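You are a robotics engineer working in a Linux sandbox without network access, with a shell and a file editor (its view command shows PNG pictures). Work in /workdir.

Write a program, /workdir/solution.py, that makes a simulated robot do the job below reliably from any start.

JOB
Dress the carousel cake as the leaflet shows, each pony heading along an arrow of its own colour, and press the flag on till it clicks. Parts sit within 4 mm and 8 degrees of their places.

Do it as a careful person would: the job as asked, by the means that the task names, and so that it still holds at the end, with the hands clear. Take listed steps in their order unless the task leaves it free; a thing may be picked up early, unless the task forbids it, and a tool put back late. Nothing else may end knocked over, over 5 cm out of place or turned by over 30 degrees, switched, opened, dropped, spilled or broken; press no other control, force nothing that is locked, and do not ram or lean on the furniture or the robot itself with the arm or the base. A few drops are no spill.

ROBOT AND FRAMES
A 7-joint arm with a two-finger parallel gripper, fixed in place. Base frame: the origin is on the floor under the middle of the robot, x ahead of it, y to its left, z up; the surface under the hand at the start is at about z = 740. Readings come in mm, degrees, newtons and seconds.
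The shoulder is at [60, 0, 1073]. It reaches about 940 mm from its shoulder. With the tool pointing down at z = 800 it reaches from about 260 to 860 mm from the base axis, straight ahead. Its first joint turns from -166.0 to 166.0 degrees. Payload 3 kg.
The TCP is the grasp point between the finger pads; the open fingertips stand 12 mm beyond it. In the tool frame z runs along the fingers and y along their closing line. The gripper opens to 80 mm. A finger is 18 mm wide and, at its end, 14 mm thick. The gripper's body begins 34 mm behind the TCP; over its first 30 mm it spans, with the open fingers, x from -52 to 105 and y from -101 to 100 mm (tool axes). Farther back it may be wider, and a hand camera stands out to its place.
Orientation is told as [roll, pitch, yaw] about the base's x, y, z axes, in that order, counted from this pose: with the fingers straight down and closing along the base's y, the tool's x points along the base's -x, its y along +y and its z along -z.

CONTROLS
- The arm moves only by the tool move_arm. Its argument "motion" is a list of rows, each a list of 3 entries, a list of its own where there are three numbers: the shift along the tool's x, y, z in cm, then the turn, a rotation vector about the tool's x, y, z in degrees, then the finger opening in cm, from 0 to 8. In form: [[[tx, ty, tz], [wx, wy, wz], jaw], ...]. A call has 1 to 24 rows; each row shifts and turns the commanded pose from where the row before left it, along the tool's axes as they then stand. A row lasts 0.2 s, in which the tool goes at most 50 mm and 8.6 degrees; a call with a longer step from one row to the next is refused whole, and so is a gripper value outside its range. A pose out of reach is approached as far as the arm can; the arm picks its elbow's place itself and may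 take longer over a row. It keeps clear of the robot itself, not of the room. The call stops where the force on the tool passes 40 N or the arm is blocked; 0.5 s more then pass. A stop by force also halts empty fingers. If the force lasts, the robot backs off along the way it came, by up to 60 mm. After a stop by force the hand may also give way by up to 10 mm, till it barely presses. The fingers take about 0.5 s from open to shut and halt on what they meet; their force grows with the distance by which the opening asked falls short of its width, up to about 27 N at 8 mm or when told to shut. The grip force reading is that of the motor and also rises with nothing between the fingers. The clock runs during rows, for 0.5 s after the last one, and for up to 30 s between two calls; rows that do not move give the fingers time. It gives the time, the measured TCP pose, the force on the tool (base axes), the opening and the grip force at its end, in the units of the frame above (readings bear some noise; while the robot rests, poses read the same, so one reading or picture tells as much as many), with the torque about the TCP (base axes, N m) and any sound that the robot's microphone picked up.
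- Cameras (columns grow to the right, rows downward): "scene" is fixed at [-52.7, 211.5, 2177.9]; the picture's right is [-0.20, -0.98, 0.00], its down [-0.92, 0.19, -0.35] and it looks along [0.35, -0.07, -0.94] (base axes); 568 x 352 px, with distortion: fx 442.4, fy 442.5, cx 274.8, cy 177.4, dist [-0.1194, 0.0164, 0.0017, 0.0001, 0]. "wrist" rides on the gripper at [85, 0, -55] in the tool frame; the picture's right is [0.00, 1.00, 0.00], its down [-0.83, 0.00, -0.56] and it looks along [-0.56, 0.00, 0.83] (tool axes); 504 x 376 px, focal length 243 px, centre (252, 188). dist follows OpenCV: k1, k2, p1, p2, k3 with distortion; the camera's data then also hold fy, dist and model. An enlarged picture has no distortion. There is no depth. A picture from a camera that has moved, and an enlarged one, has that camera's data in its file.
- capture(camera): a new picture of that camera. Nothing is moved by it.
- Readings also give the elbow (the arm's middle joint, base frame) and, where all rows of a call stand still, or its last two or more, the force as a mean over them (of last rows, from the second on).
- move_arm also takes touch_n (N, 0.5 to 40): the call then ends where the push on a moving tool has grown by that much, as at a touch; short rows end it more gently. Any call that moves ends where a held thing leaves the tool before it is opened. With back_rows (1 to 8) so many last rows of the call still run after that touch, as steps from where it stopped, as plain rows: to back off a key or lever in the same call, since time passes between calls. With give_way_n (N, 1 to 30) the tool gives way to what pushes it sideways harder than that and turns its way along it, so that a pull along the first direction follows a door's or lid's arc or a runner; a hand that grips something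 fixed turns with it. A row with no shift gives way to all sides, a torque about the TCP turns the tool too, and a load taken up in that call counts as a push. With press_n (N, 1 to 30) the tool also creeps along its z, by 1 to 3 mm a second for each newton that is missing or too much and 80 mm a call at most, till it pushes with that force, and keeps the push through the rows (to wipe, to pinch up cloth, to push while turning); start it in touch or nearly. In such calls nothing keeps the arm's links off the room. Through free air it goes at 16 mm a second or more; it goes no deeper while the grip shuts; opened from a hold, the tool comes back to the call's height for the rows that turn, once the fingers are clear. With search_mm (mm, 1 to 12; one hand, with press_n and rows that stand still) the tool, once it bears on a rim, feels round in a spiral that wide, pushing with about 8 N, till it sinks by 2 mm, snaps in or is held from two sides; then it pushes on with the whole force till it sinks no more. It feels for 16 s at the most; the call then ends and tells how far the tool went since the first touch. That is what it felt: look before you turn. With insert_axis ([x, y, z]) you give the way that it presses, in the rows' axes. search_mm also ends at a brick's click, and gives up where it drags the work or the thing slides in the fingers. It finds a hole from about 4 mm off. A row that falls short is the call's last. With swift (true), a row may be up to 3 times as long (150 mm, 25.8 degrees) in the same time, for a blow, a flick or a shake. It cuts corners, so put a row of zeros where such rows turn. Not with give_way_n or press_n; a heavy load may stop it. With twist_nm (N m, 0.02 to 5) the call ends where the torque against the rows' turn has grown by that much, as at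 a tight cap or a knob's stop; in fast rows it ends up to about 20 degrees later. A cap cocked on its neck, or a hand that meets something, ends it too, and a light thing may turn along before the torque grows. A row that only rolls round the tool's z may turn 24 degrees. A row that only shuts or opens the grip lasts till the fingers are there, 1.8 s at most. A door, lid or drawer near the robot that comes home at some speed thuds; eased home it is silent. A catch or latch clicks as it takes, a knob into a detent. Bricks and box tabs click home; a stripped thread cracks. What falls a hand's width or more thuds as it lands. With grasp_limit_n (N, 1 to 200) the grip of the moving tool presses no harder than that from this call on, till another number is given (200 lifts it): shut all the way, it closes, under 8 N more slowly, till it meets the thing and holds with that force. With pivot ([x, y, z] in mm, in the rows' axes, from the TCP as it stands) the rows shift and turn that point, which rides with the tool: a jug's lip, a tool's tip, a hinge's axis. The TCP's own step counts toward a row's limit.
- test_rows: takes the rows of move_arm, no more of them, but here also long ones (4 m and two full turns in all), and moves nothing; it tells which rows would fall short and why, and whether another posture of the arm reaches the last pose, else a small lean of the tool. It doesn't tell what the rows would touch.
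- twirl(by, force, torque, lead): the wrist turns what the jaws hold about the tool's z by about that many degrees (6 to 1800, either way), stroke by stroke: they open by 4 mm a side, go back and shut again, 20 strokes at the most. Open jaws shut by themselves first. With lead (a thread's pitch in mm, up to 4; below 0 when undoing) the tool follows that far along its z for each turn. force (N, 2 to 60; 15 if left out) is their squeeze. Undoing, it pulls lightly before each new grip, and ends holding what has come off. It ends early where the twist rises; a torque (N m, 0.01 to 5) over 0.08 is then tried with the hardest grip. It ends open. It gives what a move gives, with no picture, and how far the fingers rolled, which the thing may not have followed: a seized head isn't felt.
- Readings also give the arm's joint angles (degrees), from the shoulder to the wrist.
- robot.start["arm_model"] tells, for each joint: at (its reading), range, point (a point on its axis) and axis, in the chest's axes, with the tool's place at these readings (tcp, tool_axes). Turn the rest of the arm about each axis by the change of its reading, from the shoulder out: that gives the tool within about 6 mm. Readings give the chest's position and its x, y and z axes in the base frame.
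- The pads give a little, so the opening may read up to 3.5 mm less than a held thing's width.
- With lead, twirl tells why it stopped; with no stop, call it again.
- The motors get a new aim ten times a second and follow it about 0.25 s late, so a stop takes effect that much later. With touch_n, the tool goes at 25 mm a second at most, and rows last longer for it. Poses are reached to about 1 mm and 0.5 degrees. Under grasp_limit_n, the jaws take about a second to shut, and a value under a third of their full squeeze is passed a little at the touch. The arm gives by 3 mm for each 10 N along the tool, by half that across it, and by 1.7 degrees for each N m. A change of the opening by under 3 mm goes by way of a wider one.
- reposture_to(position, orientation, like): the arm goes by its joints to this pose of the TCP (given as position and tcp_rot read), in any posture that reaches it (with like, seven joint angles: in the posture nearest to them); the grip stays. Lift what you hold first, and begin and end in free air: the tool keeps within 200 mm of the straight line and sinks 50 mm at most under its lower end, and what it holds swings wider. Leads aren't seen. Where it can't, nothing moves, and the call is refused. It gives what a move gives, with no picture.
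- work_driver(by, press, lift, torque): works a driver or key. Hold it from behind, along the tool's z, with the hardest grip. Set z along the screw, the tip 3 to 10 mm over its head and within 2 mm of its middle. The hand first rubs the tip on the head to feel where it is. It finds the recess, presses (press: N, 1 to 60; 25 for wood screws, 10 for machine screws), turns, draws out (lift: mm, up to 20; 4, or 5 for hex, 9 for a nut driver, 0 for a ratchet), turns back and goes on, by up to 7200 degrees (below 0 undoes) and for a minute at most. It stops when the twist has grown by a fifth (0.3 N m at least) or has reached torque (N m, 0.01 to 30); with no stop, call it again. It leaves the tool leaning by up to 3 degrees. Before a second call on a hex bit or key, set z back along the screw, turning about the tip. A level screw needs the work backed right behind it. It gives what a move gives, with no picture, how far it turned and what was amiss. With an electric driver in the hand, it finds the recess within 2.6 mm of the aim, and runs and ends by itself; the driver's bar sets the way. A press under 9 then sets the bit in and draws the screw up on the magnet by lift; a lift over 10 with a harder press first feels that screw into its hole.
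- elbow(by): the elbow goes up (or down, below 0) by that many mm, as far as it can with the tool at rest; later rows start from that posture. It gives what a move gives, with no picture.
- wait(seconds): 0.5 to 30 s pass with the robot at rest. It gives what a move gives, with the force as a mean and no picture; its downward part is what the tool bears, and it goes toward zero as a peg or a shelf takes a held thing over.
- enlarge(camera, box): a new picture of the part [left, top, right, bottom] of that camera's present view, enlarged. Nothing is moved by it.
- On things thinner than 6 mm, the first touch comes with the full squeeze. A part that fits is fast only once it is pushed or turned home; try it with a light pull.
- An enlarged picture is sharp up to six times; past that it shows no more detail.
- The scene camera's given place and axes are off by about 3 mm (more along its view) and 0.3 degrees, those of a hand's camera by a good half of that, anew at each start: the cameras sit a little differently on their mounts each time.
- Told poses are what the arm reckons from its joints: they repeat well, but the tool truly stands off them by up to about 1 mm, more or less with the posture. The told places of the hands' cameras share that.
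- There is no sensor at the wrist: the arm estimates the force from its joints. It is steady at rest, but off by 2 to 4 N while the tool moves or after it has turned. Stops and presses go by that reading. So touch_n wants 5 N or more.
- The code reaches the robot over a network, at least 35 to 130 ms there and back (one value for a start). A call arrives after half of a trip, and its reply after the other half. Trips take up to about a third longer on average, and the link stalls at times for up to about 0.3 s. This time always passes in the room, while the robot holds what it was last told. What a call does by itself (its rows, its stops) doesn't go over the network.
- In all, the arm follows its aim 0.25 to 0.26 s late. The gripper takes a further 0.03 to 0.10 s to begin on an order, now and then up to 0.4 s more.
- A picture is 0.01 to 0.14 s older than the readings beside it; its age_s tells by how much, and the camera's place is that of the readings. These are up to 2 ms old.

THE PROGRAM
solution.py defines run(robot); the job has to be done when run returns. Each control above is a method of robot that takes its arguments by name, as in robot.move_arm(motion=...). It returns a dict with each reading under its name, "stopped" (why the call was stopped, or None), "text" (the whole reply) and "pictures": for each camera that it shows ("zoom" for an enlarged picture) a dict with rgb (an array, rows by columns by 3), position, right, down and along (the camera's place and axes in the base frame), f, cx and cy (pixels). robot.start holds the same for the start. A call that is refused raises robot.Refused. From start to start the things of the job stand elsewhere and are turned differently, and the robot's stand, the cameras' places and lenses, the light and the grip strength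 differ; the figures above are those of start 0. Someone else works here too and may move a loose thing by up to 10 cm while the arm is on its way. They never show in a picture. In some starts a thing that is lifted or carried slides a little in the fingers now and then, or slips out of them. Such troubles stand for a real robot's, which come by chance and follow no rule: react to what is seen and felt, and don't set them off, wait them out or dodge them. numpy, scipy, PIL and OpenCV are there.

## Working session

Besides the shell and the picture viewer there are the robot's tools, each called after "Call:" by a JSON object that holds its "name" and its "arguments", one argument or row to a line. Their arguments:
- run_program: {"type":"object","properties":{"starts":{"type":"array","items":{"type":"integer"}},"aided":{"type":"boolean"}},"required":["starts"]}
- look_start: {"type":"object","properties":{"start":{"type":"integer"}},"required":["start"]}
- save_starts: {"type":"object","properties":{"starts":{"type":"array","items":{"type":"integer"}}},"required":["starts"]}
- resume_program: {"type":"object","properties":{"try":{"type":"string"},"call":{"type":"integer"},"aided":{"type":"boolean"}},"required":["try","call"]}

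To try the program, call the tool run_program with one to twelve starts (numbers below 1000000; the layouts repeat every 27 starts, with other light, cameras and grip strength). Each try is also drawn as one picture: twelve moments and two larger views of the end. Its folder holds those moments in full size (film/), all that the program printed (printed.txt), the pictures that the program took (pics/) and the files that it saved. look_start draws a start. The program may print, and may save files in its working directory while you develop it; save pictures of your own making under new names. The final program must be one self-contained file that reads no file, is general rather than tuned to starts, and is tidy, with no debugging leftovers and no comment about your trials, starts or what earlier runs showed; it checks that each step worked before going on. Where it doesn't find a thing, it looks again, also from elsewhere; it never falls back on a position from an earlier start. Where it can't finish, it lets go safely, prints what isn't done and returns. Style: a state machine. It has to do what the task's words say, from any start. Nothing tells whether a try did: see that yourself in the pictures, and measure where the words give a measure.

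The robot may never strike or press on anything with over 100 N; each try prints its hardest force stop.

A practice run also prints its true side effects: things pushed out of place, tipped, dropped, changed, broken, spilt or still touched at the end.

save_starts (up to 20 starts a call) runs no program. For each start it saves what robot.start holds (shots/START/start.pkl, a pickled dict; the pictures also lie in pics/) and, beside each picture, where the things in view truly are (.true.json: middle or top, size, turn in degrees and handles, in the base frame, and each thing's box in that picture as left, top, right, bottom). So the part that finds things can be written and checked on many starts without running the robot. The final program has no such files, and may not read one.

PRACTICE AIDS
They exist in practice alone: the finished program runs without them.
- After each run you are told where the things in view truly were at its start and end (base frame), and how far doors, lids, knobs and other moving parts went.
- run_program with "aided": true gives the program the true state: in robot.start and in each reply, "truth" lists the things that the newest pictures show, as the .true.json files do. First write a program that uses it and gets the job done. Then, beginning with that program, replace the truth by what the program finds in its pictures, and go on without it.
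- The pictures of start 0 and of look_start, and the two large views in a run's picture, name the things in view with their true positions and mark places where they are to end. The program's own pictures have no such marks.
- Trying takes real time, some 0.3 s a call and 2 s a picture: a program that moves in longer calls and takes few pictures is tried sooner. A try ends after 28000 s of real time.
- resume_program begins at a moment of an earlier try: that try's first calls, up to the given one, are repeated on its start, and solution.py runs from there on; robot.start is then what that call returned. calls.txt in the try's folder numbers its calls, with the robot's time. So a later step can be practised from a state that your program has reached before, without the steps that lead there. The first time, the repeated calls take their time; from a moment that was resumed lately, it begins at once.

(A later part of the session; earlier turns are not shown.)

View /tmp/a.png

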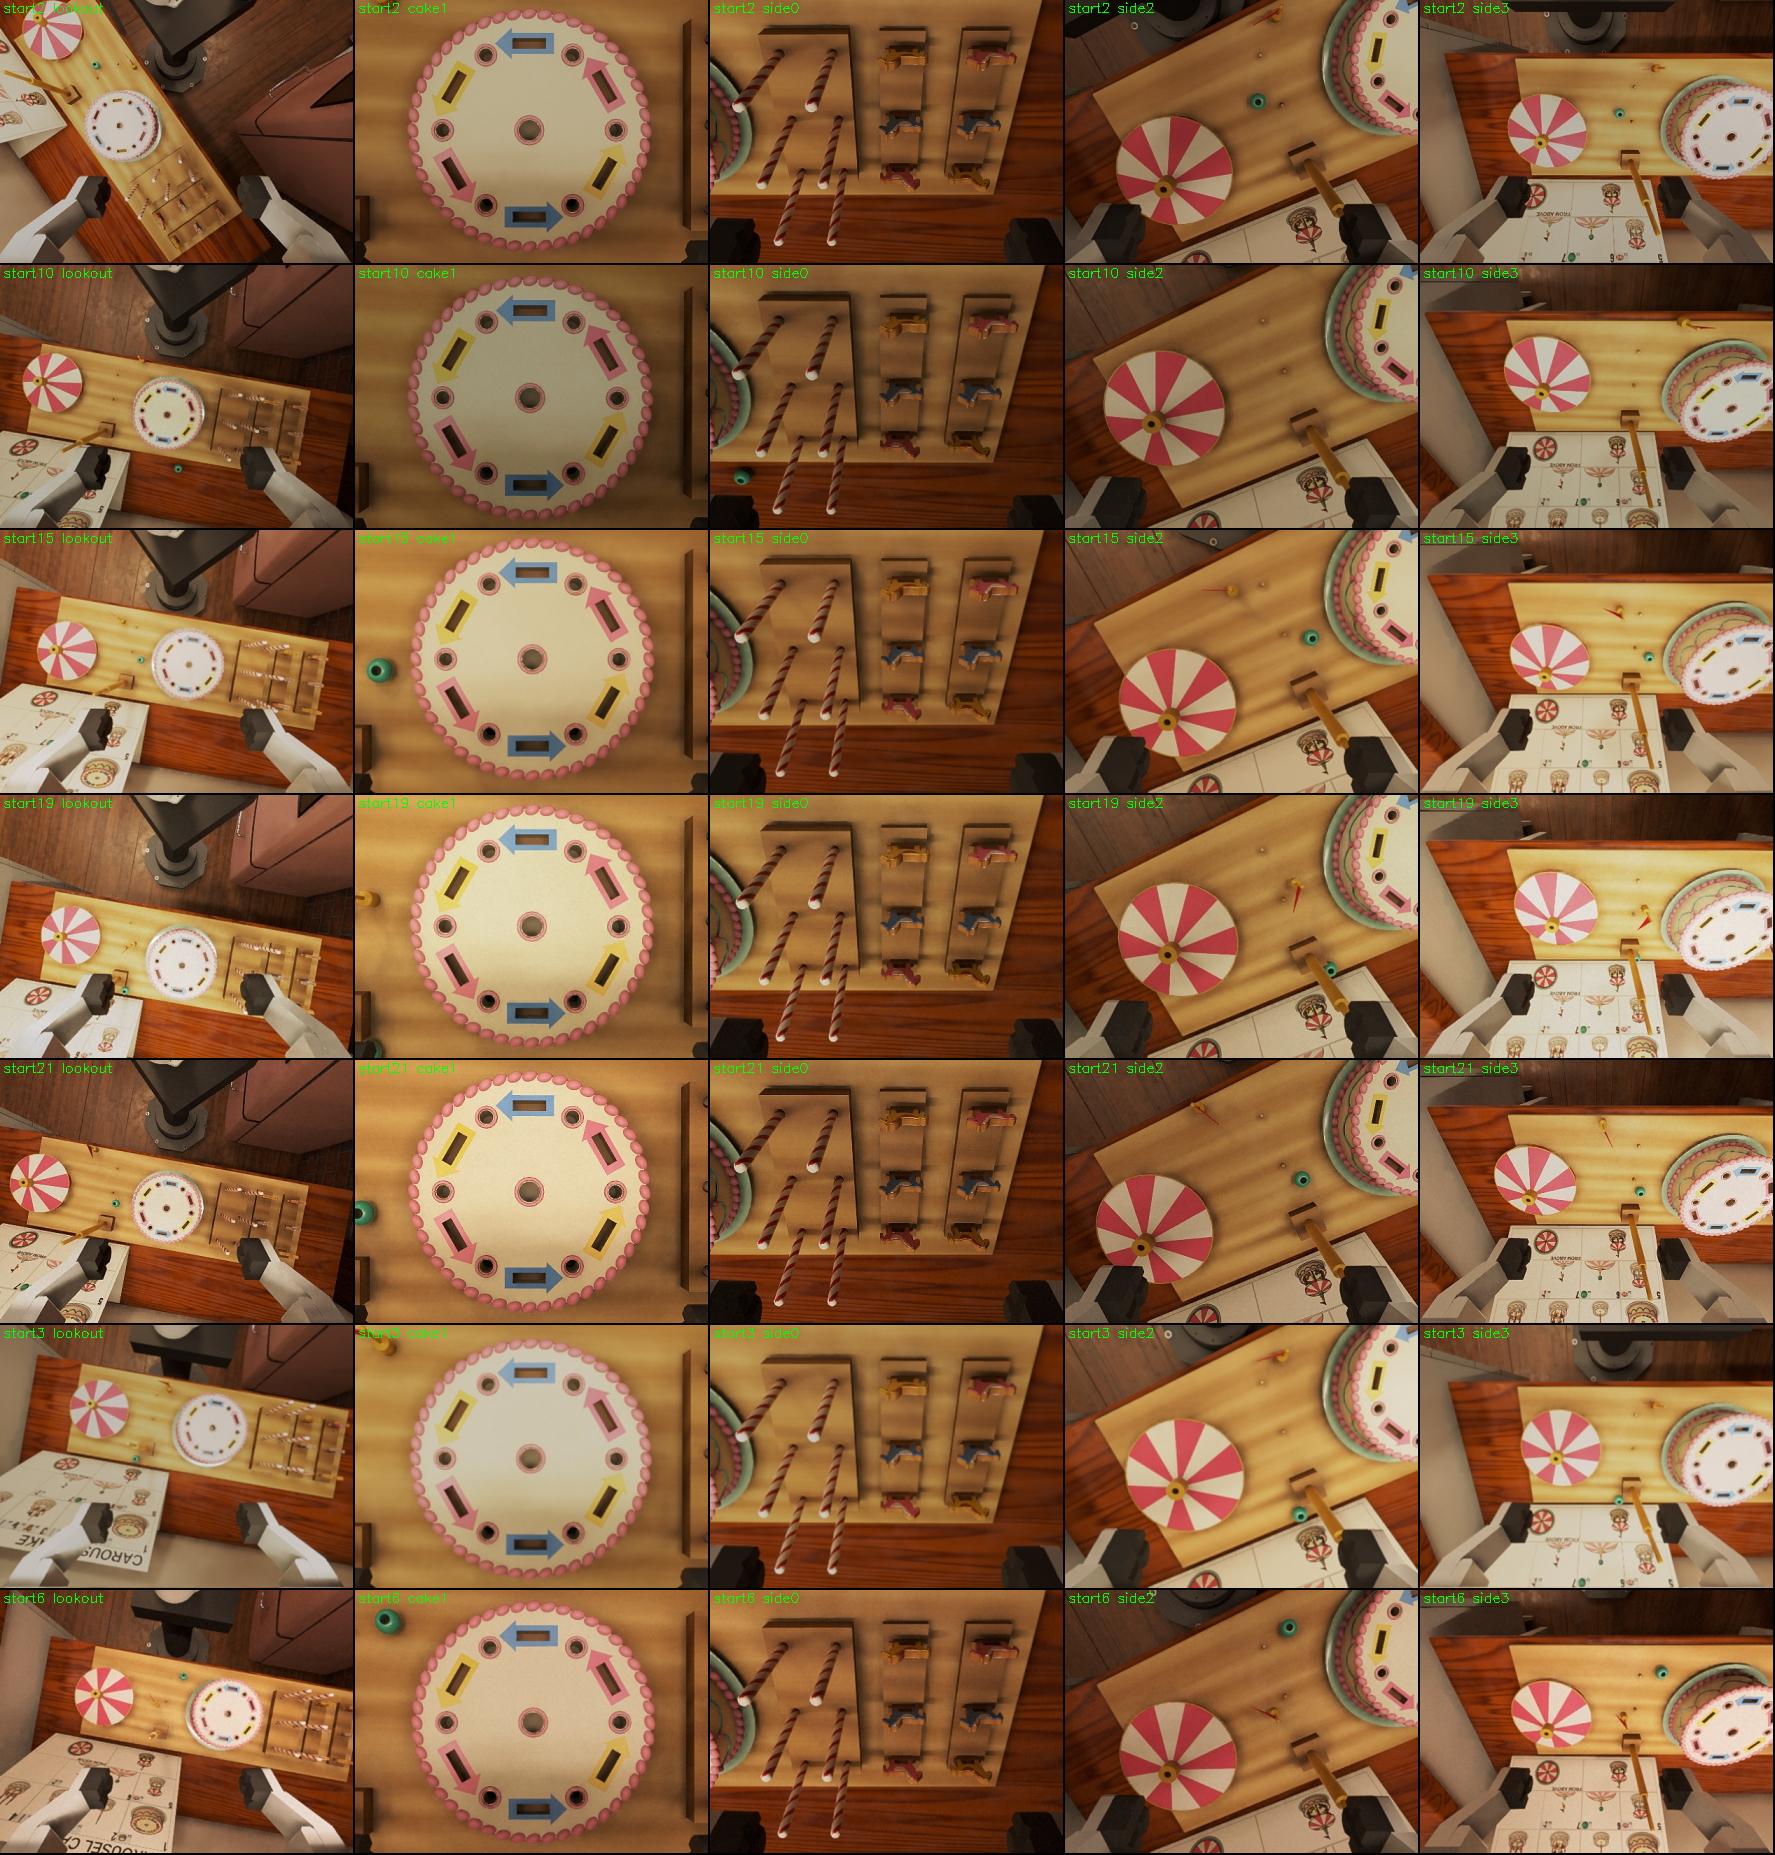

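```bash
cd /workdir; ls; ls src runs; cat build.sh; wc -l src/*.py *.py
```

```text
aided1.py
body.py
build.sh
core.py
data.py
dev.py
dev_log.py
kin.py
lg.py
lib0.py
m1.py
m2.py
mont.py
off1.py
off2.py
off3.py
off4.py
off5.py
off6.py
off7.py
ov.py
pics
runs
shots
solution.py
src
start0
summ.py
tile.py
runs:
002_start1
004_start5
005_start13
006_start13
007_start0
008_start11
009_start11
010_start13
011_start2
012_start2
013_start1
013_start10
013_start14
013_start15
013_start18
013_start19
013_start20
013_start21
013_start25
013_start3
013_start4
013_start6

src:
a_geometry.py
b_planning.py
c_arm.py
d1_pictures.py
e1_transfers.py
cat src/[a-e]*.py > core.py
   128 src/a_geometry.py
   316 src/b_planning.py
   111 src/c_arm.py
    81 src/d1_pictures.py
   164 src/e1_transfers.py
   148 aided1.py
    15 body.py
   800 core.py
    35 data.py
    43 dev.py
    28 dev_log.py
    18 kin.py
     7 lg.py
    61 lib0.py
    19 m1.py
    18 m2.py
    17 mont.py
    29 off1.py
    21 off2.py
    16 off3.py
    31 off4.py
    26 off5.py
    26 off6.py
    15 off7.py
    27 ov.py
   976 solution.py
    13 summ.py
    12 tile.py
  3201 total
```

```bash
cd /workdir; cat src/a_geometry.py src/b_planning.py
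```

```text
"""Dress the carousel cake: pole, ponies, candy sticks, canopy, bead and flag, in the leaflet's order.

Lengths are in mm and angles in degrees, in the robot's base frame unless a name says otherwise.
"""
import copy
import functools
import itertools

import cv2
import numpy as np
from scipy import ndimage
from scipy.optimize import least_squares
from scipy.spatial.transform import Rotation

# ----------------------------------------------------------------------------------------------
# Sizes of the kit
# ----------------------------------------------------------------------------------------------
TABLE_Z = 740.0
BOARD_THICKNESS = 12.0
BOARD_HALF = (143.0, 440.0)
CAKE_HEIGHT = 78.0
RING_RADIUS = 70.0
HOLE_DEPTH = 26.0
TAB_DEPTH = 14.0
POLE_LENGTH = 222.0
POLE_SHOULDER = 162.0
STICK_LENGTH = 135.0
CANOPY_HEIGHT = 72.0
BEAD_HEIGHT = 20.0
FLAG_HEIGHT = 68.0
PONY_OUTLINE = np.array([
    (-13, 0), (13, 0), (13, 14), (18, 14), (18, 18), (13, 19), (13, 30), (16, 35), (17, 43), (22, 40), (25, 42),
    (25, 46), (18, 55), (17, 60), (14, 56), (10, 56), (6, 51), (2, 42), (-6, 41.5), (-13, 43.5), (-17, 42),
    (-21, 44), (-25, 39), (-25, 29), (-22, 29), (-21, 37), (-16, 28), (-16, 19), (-18, 18), (-18, 14), (-13, 14)],
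    float)

UP = np.array([0.0, 0.0, 1.0])
TOOL_DOWN = np.diag([-1.0, 1.0, -1.0])


# ----------------------------------------------------------------------------------------------
# Geometry
# ----------------------------------------------------------------------------------------------
def heading(angle):
    """The level unit vector at this angle from the base's x."""
    angle = np.radians(angle)
    return np.stack([np.cos(angle), np.sin(angle), np.zeros_like(angle)], -1)


def bearing(vector):
    return np.degrees(np.arctan2(vector[..., 1], vector[..., 0]))


def wrap(angle, period=360.0):
    return (angle + period / 2) % period - period / 2


def unit(vector):
    return vector / np.maximum(np.linalg.norm(vector, axis=-1, keepdims=True), 1e-9)


def rotation(vector):
    return Rotation.from_rotvec(vector, degrees=True).as_matrix()


def rotation_vector(matrix):
    return Rotation.from_matrix(matrix).as_rotvec(degrees=True)


def pose(position=(0, 0, 0), axes=None):
    result = np.eye(4)
    result[:3, 3] = position
    if axes is not None:
        result[:3, :3] = axes
    return result


def upright(position, yaw=0.0):
    return pose(position, rotation(UP * yaw))


def tool_pose(position, yaw, pitch=0.0, roll=0.0):
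    """A pose of the tool; with a positive pitch the hand leans along the yaw and its camera rises."""
    return pose(position, Rotation.from_euler('xyz', [roll, pitch, yaw], degrees=True).as_matrix() @ TOOL_DOWN)


def shifted(frame, shift):
    result = np.array(frame)
    result[..., :3, 3] += shift
    return result


def inverse(frame):
    return np.linalg.inv(frame)


def transform(frame, points):
    return points @ np.swapaxes(frame[..., :3, :3], -1, -2) + frame[..., None, :3, 3]


def place_of(frame):
    return frame[..., :3, 3]


def yaw_of(frame):
    return bearing(frame[..., :3, 0])


def tilt_of(frame):
    return np.degrees(np.arccos(np.clip(frame[..., 2, 2], -1, 1)))


def circle(radius, height, count):
    return heading(np.arange(count) * 360.0 / count) * radius + UP * height


def along_outline(corners, spacing):
    """Points spaced along a closed polygon, with the direction of the side that each lies on."""
    points, directions = [], []
    for start, end in zip(corners, np.roll(corners, -1, 0)):
        count = max(1, int(round(np.linalg.norm(end - start) / spacing)))
        points.append(start + np.outer((np.arange(count) + 0.5) / count, end - start))
        directions.append(np.tile(unit(end - start), (count, 1)))
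    return np.vstack(points), np.vstack(directions)


def in_xz(points, y=0.0):
    return np.column_stack([points[:, 0], np.full(len(points), y), points[:, 1]])


# ----------------------------------------------------------------------------------------------
# Solid shapes, as rows of balls (x, y, z, radius) in each thing's own frame
# ----------------------------------------------------------------------------------------------
def balls(points, radius):
    return np.column_stack([points, np.full(len(points), float(radius))])


def rod(bottom, top, radius):
    heights = np.linspace(bottom + radius, top - radius, int((top - bottom) / radius) + 1)
    return balls(np.outer(heights, UP), radius)


def hoops(*rings):
    return np.vstack([balls(circle(radius, height, int(radius * 6.3 / size) + 1), size)
                      for radius, height, size in rings])


def slab(xs, ys, z, size):
    return balls(np.array([(x, y, z) for x in np.arange(xs[0], xs[1] + 1, size)
                           for y in np.arange(ys[0], ys[1] + 1, size)]), size)


def placed(frame, shape):
    return np.column_stack([transform(frame, shape[:, :3]), shape[:, 3]])


SHAPES = {
    'cake': hoops((94, 76, 6), (88, 62, 10), (88, 45, 10), (88, 30, 10), (92, 14, 10), (110, 5, 6),
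                  (76, 66, 12), (58, 66, 12), (40, 66, 12), (20, 66, 12)),
    'pole': np.vstack([rod(0, POLE_SHOULDER + 4, 8), rod(POLE_SHOULDER, POLE_LENGTH, 4)]),
    'stand': slab((-14, 14), (-14, 14), 13, 9.3),
    'stick': rod(0, STICK_LENGTH, 5),
    'pony': np.vstack([balls(in_xz(along_outline(PONY_OUTLINE, 5)[0], y), 0.5) for y in (-3.5, 3.5)]),
    'canopy': np.vstack([hoops((87, 6, 6), (87, 16, 6), (72, 20, 8), (58, 26, 8), (44, 32, 8), (28, 39, 8)),
                         rod(40, CANOPY_HEIGHT + 2, 13)]),
    'bead': balls(np.array([[0, 0, BEAD_HEIGHT / 2]]), 12.5),
    'flag': np.vstack([rod(-2, 29, 8), rod(24, FLAG_HEIGHT, 3),
                       balls(in_xz(np.array([(8, 60), (8, 48), (18, 57), (18, 51), (27, 54), (35, 54)])), 3)]),
}


def furniture(board):
    """The leaflet on its easel behind the board, as balls."""
    rise, across = np.meshgrid(np.arange(0, 301, 15.0), np.arange(-520, -99, 15.0))
    sheet = np.column_stack([163 + 0.52 * rise.ravel(), across.ravel(), 0.86 * rise.ravel() - BOARD_THICKNESS - 4])
    return placed(board, balls(sheet, 11))


# ----------------------------------------------------------------------------------------------
# The arm's kinematics and its room to move
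# ----------------------------------------------------------------------------------------------
LINKS = ((0, 0, 0), (0, 0, -90), (0, 316, 90), (82.5, 0, 90), (-82.5, 384, -90), (0, 0, 90), (88, 0, 90))
JOINT_SIGN = np.array([1, 1, 1, -1, 1, -1, 1.0])
JOINT_ZERO = np.array([0, 0, 0, 0, 0, 180, 45.0])
FLANGE_TO_TOOL = upright((0, 0, 207), 135.0)
LINK_BALLS = {
    2: [(0, 0, -60, 62), (82, 40, 0, 64)],
    3: [(0, 0, 0, 64), (0, 0, 55, 64), (-82, 100, 0, 62)],
    4: [(0, 0, -250, 60), (0, 15, -200, 58), (0, 55, -165, 45), (0, 78, -125, 38), (0, 88, -90, 38),
        (0, 92, -55, 40), (0, 82, 0, 58), (0, 35, 0, 54)],
    5: [(0, 0, 10, 56), (45, 10, 10, 54), (88, -10, 0, 50), (88, 40, 0, 50)],
}
# Parts of the hand in the tool's frame: middle, half sizes, and widening in x per mm towards the wrist.
HAND_BOXES = np.array([
    (0, 0, -70, 25.5, 102, 36, 0.17), (-40, 0, -62, 12, 15, 19, 0), (91, 0, -63, 18, 15, 17, 0),
    (52, 0, -80, 26, 6, 14, 0), (0, 0, -135, 45, 45, 30, 0), (0, -65, -128, 40, 26, 22, 0),
    (0, 72, -114, 8, 32, 10, 0)])
CORNERS = np.array(list(itertools.product((-1.0, 1.0), repeat=3)))
SWIVELS = (0.0, -0.2, 0.2, -0.4, 0.4, -0.6, 0.6)


def hand_boxes(opening):
    fingers = [(0, side * (opening / 2 + offset), z, width, thickness, length, 0) for side in (-1, 1)
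               for offset, z, width, thickness, length in ((7, 3, 9, 7, 9), (11, -10, 10, 8, 5), (16, -24, 11, 9, 10))]
    return np.vstack([HAND_BOXES, fingers])


def hand_corners(opening):
    boxes = hand_boxes(opening)
    offsets = CORNERS[None] * boxes[:, None, 3:6]
    offsets[..., 0] -= CORNERS[None, :, 0] * offsets[..., 2] * boxes[:, None, 6]
    return (boxes[:, None, :3] + offsets).reshape(-1, 3)


def hand_gap(tool, opening, obstacles):
    """The least distance from the hand to these balls."""
    local = (obstacles[:, :3] - tool[:3, 3]) @ tool[:3, :3]
    near = np.linalg.norm(local + UP * 70, axis=1) < 175
    if not near.any():
        return 50.0
    boxes = hand_boxes(opening)
    offset = local[near, None, :] - boxes[None, :, :3]
    outside = np.abs(offset) - boxes[None, :, 3:6]
    outside[..., 0] += np.clip(offset[..., 2], -boxes[:, 5], boxes[:, 5]) * boxes[:, 6]
    distance = np.linalg.norm(np.maximum(outside, 0), axis=2) + np.minimum(outside.max(2), 0)
    return min(50.0, (distance.min(1) - obstacles[near, 3]).min())


def ball_gap(movers, obstacles):
    """The least distance between each set of balls in movers (sets, balls, 4) and the obstacles."""
    if not len(obstacles):
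        return np.full(len(movers), 200.0)
    flat = movers.reshape(-1, 4)
    square = ((flat[:, :3] ** 2).sum(1)[:, None] + (obstacles[:, :3] ** 2).sum(1)
              - 2 * flat[:, :3] @ obstacles[:, :3].T)
    distance = (np.sqrt(np.maximum(square, 0)) - obstacles[:, 3]).min(1) - flat[:, 3]
    return distance.reshape(len(movers), -1).min(1)


class Kinematics:
    """Forward and inverse kinematics for many postures at once."""

    def __init__(self, start):
        model = start['arm_model']
        self.shoulder = np.array(start['chest position']) + model['point'][0]
        self.low, self.high = np.array(model['range'], float).T
        self.fixed = [pose((a, 0, 0), rotation([twist, 0, 0])) @ pose((0, 0, d)) for a, d, twist in LINKS]

    def frames(self, joints):
        angles = np.radians(np.atleast_2d(joints) * JOINT_SIGN + JOINT_ZERO)
        turn = np.tile(np.eye(4), angles.shape + (1, 1))
        turn[..., 0, 0] = turn[..., 1, 1] = np.cos(angles)
        turn[..., 1, 0] = np.sin(angles)
        turn[..., 0, 1] = -turn[..., 1, 0]
        frame, result = pose(self.shoulder), []
        for index, fixed in enumerate(self.fixed):
            frame = frame @ fixed @ turn[:, index]
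            result.append(frame)
        return np.stack(result + [frame @ FLANGE_TO_TOOL], 1)

    def tool(self, joints):
        return self.frames(joints)[:, 7]

    def link_balls(self, joints):
        frames = self.frames(joints)
        shapes = {link: np.array(rows, float) for link, rows in LINK_BALLS.items()}
        centres = np.concatenate([transform(frames[:, link], rows[:, :3]) for link, rows in shapes.items()], 1)
        radii = np.concatenate([rows[:, 3] for rows in shapes.values()])
        return np.dstack([centres, np.tile(radii, (len(centres), 1))])

    def margin(self, joints):
        """How far the postures are from a joint's end, or from a stretched, folded or sidelong elbow."""
        limits = np.minimum(joints - self.low, self.high - joints).min(-1)
        return np.minimum.reduce([limits, joints[..., 3] - 32, 171 - joints[..., 3], 80 - np.abs(joints[..., 2])])

    def solve(self, tools, joints, swivel=None, rounds=12):
        """Postures near the given ones that reach the tool poses; swivel leans the plane of the elbow."""
        joints = np.array(joints, float)
        for count in range(rounds + 1):
            frames = self.frames(joints)
            axes = frames[:, :7, :3, 2] * JOINT_SIGN[:, None]
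            miss = np.hstack([(place_of(tools) - place_of(frames[:, 7])) / 300,
                              np.radians(rotation_vector(tools[:, :3, :3] @ frames[:, 7, :3, :3].swapaxes(1, 2)))])
            slope = np.dstack([np.cross(axes, place_of(frames[:, 7:] - frames[:, :7])) / 300, axes])
            if count == rounds:
                return joints, np.abs(miss).max(1) < 0.002
            if swivel is not None:
                lean = np.cross(axes, axes[:, 3:4])[..., 2] * (np.arange(7) < 3)
                miss = np.column_stack([miss, swivel - axes[:, 3, 2]])
                slope = np.dstack([slope, lean])
            normal = slope.swapaxes(1, 2) @ slope + 2e-4 * np.eye(miss.shape[1])
            step = np.degrees(slope @ np.linalg.solve(normal, miss[..., None]))[..., 0]
            joints += step * np.minimum(1, 20 / (np.abs(step).max(1, keepdims=True) + 1e-9))

    def postures(self, tools, swivels=SWIVELS):
        """All postures that reach the tool poses: (index of the pose, joints, swivel)."""
        wrist = place_of(tools) - 207 * tools[:, :3, 2] - self.shoulder
        seeds = np.tile([0, 10, 0, 110, 0, 60, 0.0], (len(tools), 1))
        seeds[:, 0] = bearing(wrist)
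        seeds[:, 6] = seeds[:, 0] - bearing(tools[:, :3, 1]) + 90
        level, _ = self.solve(tools, seeds, 0.0, 14)
        index = np.repeat(np.arange(len(tools)), len(swivels))
        swivel = np.tile(swivels, len(tools))
        joints, reached = self.solve(tools[index], level[index], swivel, 14)
        middle = (self.low + self.high) / 2
        joints = middle + wrap(joints - middle)
        good = reached & (self.margin(joints) > 4)
        return index[good], joints[good], swivel[good]


class Approach:
    """A straight way from a hover pose to a working pose, with the postures along it."""

    def __init__(self, index, tools, joints, cost):
        self.index, self.tools, self.joints, self.cost = index, tools, joints, cost

    @property
    def goal(self):
        return self.tools[0]

    @property
    def hover(self):
        return self.joints[-1]


def crowding(gap, least, wanted):
    """A cost that rises as a gap shrinks from what is wanted, and is endless below the least."""
    return np.where(gap < least, np.inf, 10 * np.clip((wanted - gap) / (wanted - least), 0, 1) ** 2)


class Planner:
    """Chooses postures and ways that keep the hand, the arm and the load off everything known."""

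    def __init__(self, start):
        self.kinematics = Kinematics(start)
        self.board = None
        self.things = {}

    def put(self, name, kind, frame):
        self.things[name] = placed(frame, SHAPES[kind])

    def imagining(self, things):
        """A planner for the same room with other things in it."""
        other = copy.copy(self)
        other.things = things
        return other

    def obstacles(self, ignore=()):
        shapes = [shape for name, shape in self.things.items() if name not in ignore]
        return np.vstack(shapes + [np.zeros((0, 4))])

    def room_gap(self, points, radii=0.0):
        """The least distance from each set of points to the table, the board and the wall behind them."""
        if self.board is None:
            return (points[..., 2] - radii - TABLE_Z - 280).min(-1)
        local = transform(inverse(self.board), points)
        over_board = (np.abs(local[..., :2]) < np.add(BOARD_HALF, 4)).all(-1)
        floor = local[..., 2] + np.where(over_board, 0, BOARD_THICKNESS)
        return (np.minimum(floor, 345 - local[..., 0]) - radii).min(-1)

    def hand_gaps(self, tools, opening, obstacles):
        gaps = np.array([hand_gap(tool, opening, obstacles) for tool in tools])
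        corners = transform(tools, hand_corners(opening))
        fingers = len(HAND_BOXES) * len(CORNERS)
        return np.minimum(gaps, np.minimum(self.room_gap(corners[:, :fingers]),
                                           self.room_gap(corners[:, fingers:]) + 10))

    def arm_gaps(self, joints, obstacles):
        links = self.kinematics.link_balls(joints)
        tall = obstacles[obstacles[:, 2] + obstacles[:, 3] > (links[..., 2] - links[..., 3]).min() - 60]
        return np.minimum(ball_gap(links, tall), self.room_gap(links[..., :3], links[..., 3]))

    def approaches(self, goals, lift, opening, ignore=(), least=2.5):
        """For each goal that can be come to from straight above, the way with the best posture."""
        goals, obstacles = np.array(goals), self.obstacles(ignore)
        rises = np.unique(np.minimum(np.r_[0, 10, 22, 36:lift + 25:25], lift))
        costs = np.full(len(goals), np.inf)
        for index, goal in enumerate(goals):
            if self.hand_gaps(goal[None], opening, obstacles)[0] >= least:
                column = np.array([shifted(goal, UP * rise) for rise in rises])
                costs[index] = crowding(self.hand_gaps(column, opening, obstacles).min(), least, 16)
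        free = np.flatnonzero(np.isfinite(costs))
        if not len(free):
            return []
        which, joints, swivel = self.kinematics.postures(goals[free])
        if not len(which):
            return []
        which, track, good = free[which], [joints], np.ones(len(which), bool)
        for rise in rises[1:]:
            joints, reached = self.kinematics.solve(shifted(goals[which], UP * rise), joints, rounds=3)
            track.append(joints)
            good &= reached
        track = np.stack(track, 1)
        cost = (costs[which] + 4 * np.abs(swivel) + 0.5 * crowding(self.kinematics.margin(track).min(1), 4, 25)
                + 0.3 * crowding(np.abs(track[..., 4]).max(1) * -1.0, -150, -50))
        best = {}
        for row in np.argsort(cost):
            index = which[row]
            if good[row] and cost[row] < (best[index].cost if index in best else np.inf):
                total = cost[row] + crowding(self.arm_gaps(track[row], obstacles).min(), 8, 45)
                if total < (best[index].cost if index in best else np.inf):
                    column = np.array([shifted(goals[index], UP * rise) for rise in rises])
                    best[index] = Approach(index, column, track[row], total)
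        return sorted(best.values(), key=lambda approach: approach.cost)

    def gaps_on_way(self, start, end, opening, load):
        count = int(np.abs(end - start).max() / 2.5) + 3
        joints = start + np.outer(np.linspace(0, 1, count), end - start)
        tools, obstacles = self.kinematics.tool(joints), self.obstacles()
        gaps = np.minimum(self.hand_gaps(tools, opening, obstacles), self.arm_gaps(joints, obstacles))
        if load is not None:
            carried = np.dstack([transform(tools, load[:, :3]), np.tile(load[:, 3], (count, 1))])
            high = obstacles[obstacles[:, 2] + obstacles[:, 3] > carried[..., 2].min() - 60]
            gaps = np.minimum(gaps, np.minimum(ball_gap(carried, high), self.room_gap(carried[..., :3], load[:, 3])))
        return gaps, place_of(tools)

    def raised(self, joints, height):
        """A posture like this one with the tool at least this high, drawn in if the arm needs it."""
        tool = self.kinematics.tool(joints)[0]
        inward = -heading(bearing(place_of(tool) - self.kinematics.shoulder))
        for pull in (0, 60, 130, 200):
            goal = shifted(tool, UP * max(0, height - tool[2, 3]) + inward * pull)
            result, reached = self.kinematics.solve(goal[None], joints[None])
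            if reached[0] and self.kinematics.margin(result[0]) > 3:
                return result[0]
        return joints

    def route(self, start, end, opening, load):
        """Postures to pass through on a clear way between two postures, or None."""
        ways = [[end]]
        for height in (1120, 1200, 1280):
            first, last = self.raised(start, height), self.raised(end, height)
            ways += [[last, end], [first, end], [self.raised((start + end) / 2, height), end], [first, last, end]]
        best, best_room = None, 0.0
        for way in ways:
            legs = [self.gaps_on_way(a, b, opening, load) for a, b in zip([start] + way, way)]
            gaps, points = (np.concatenate(part) for part in zip(*legs))
            slack = [gaps[i] - 3 + 0.15 * np.linalg.norm(points - points[i], axis=1) for i in (0, -1)]
            room = (gaps - np.minimum(30, np.minimum(*slack))).min()
            if room >= 0:
                return way
            if gaps.min() > min(8, gaps[0] - 1, gaps[-1] - 1) and (best is None or room > best_room):
                best, best_room = way, room
        return best
```

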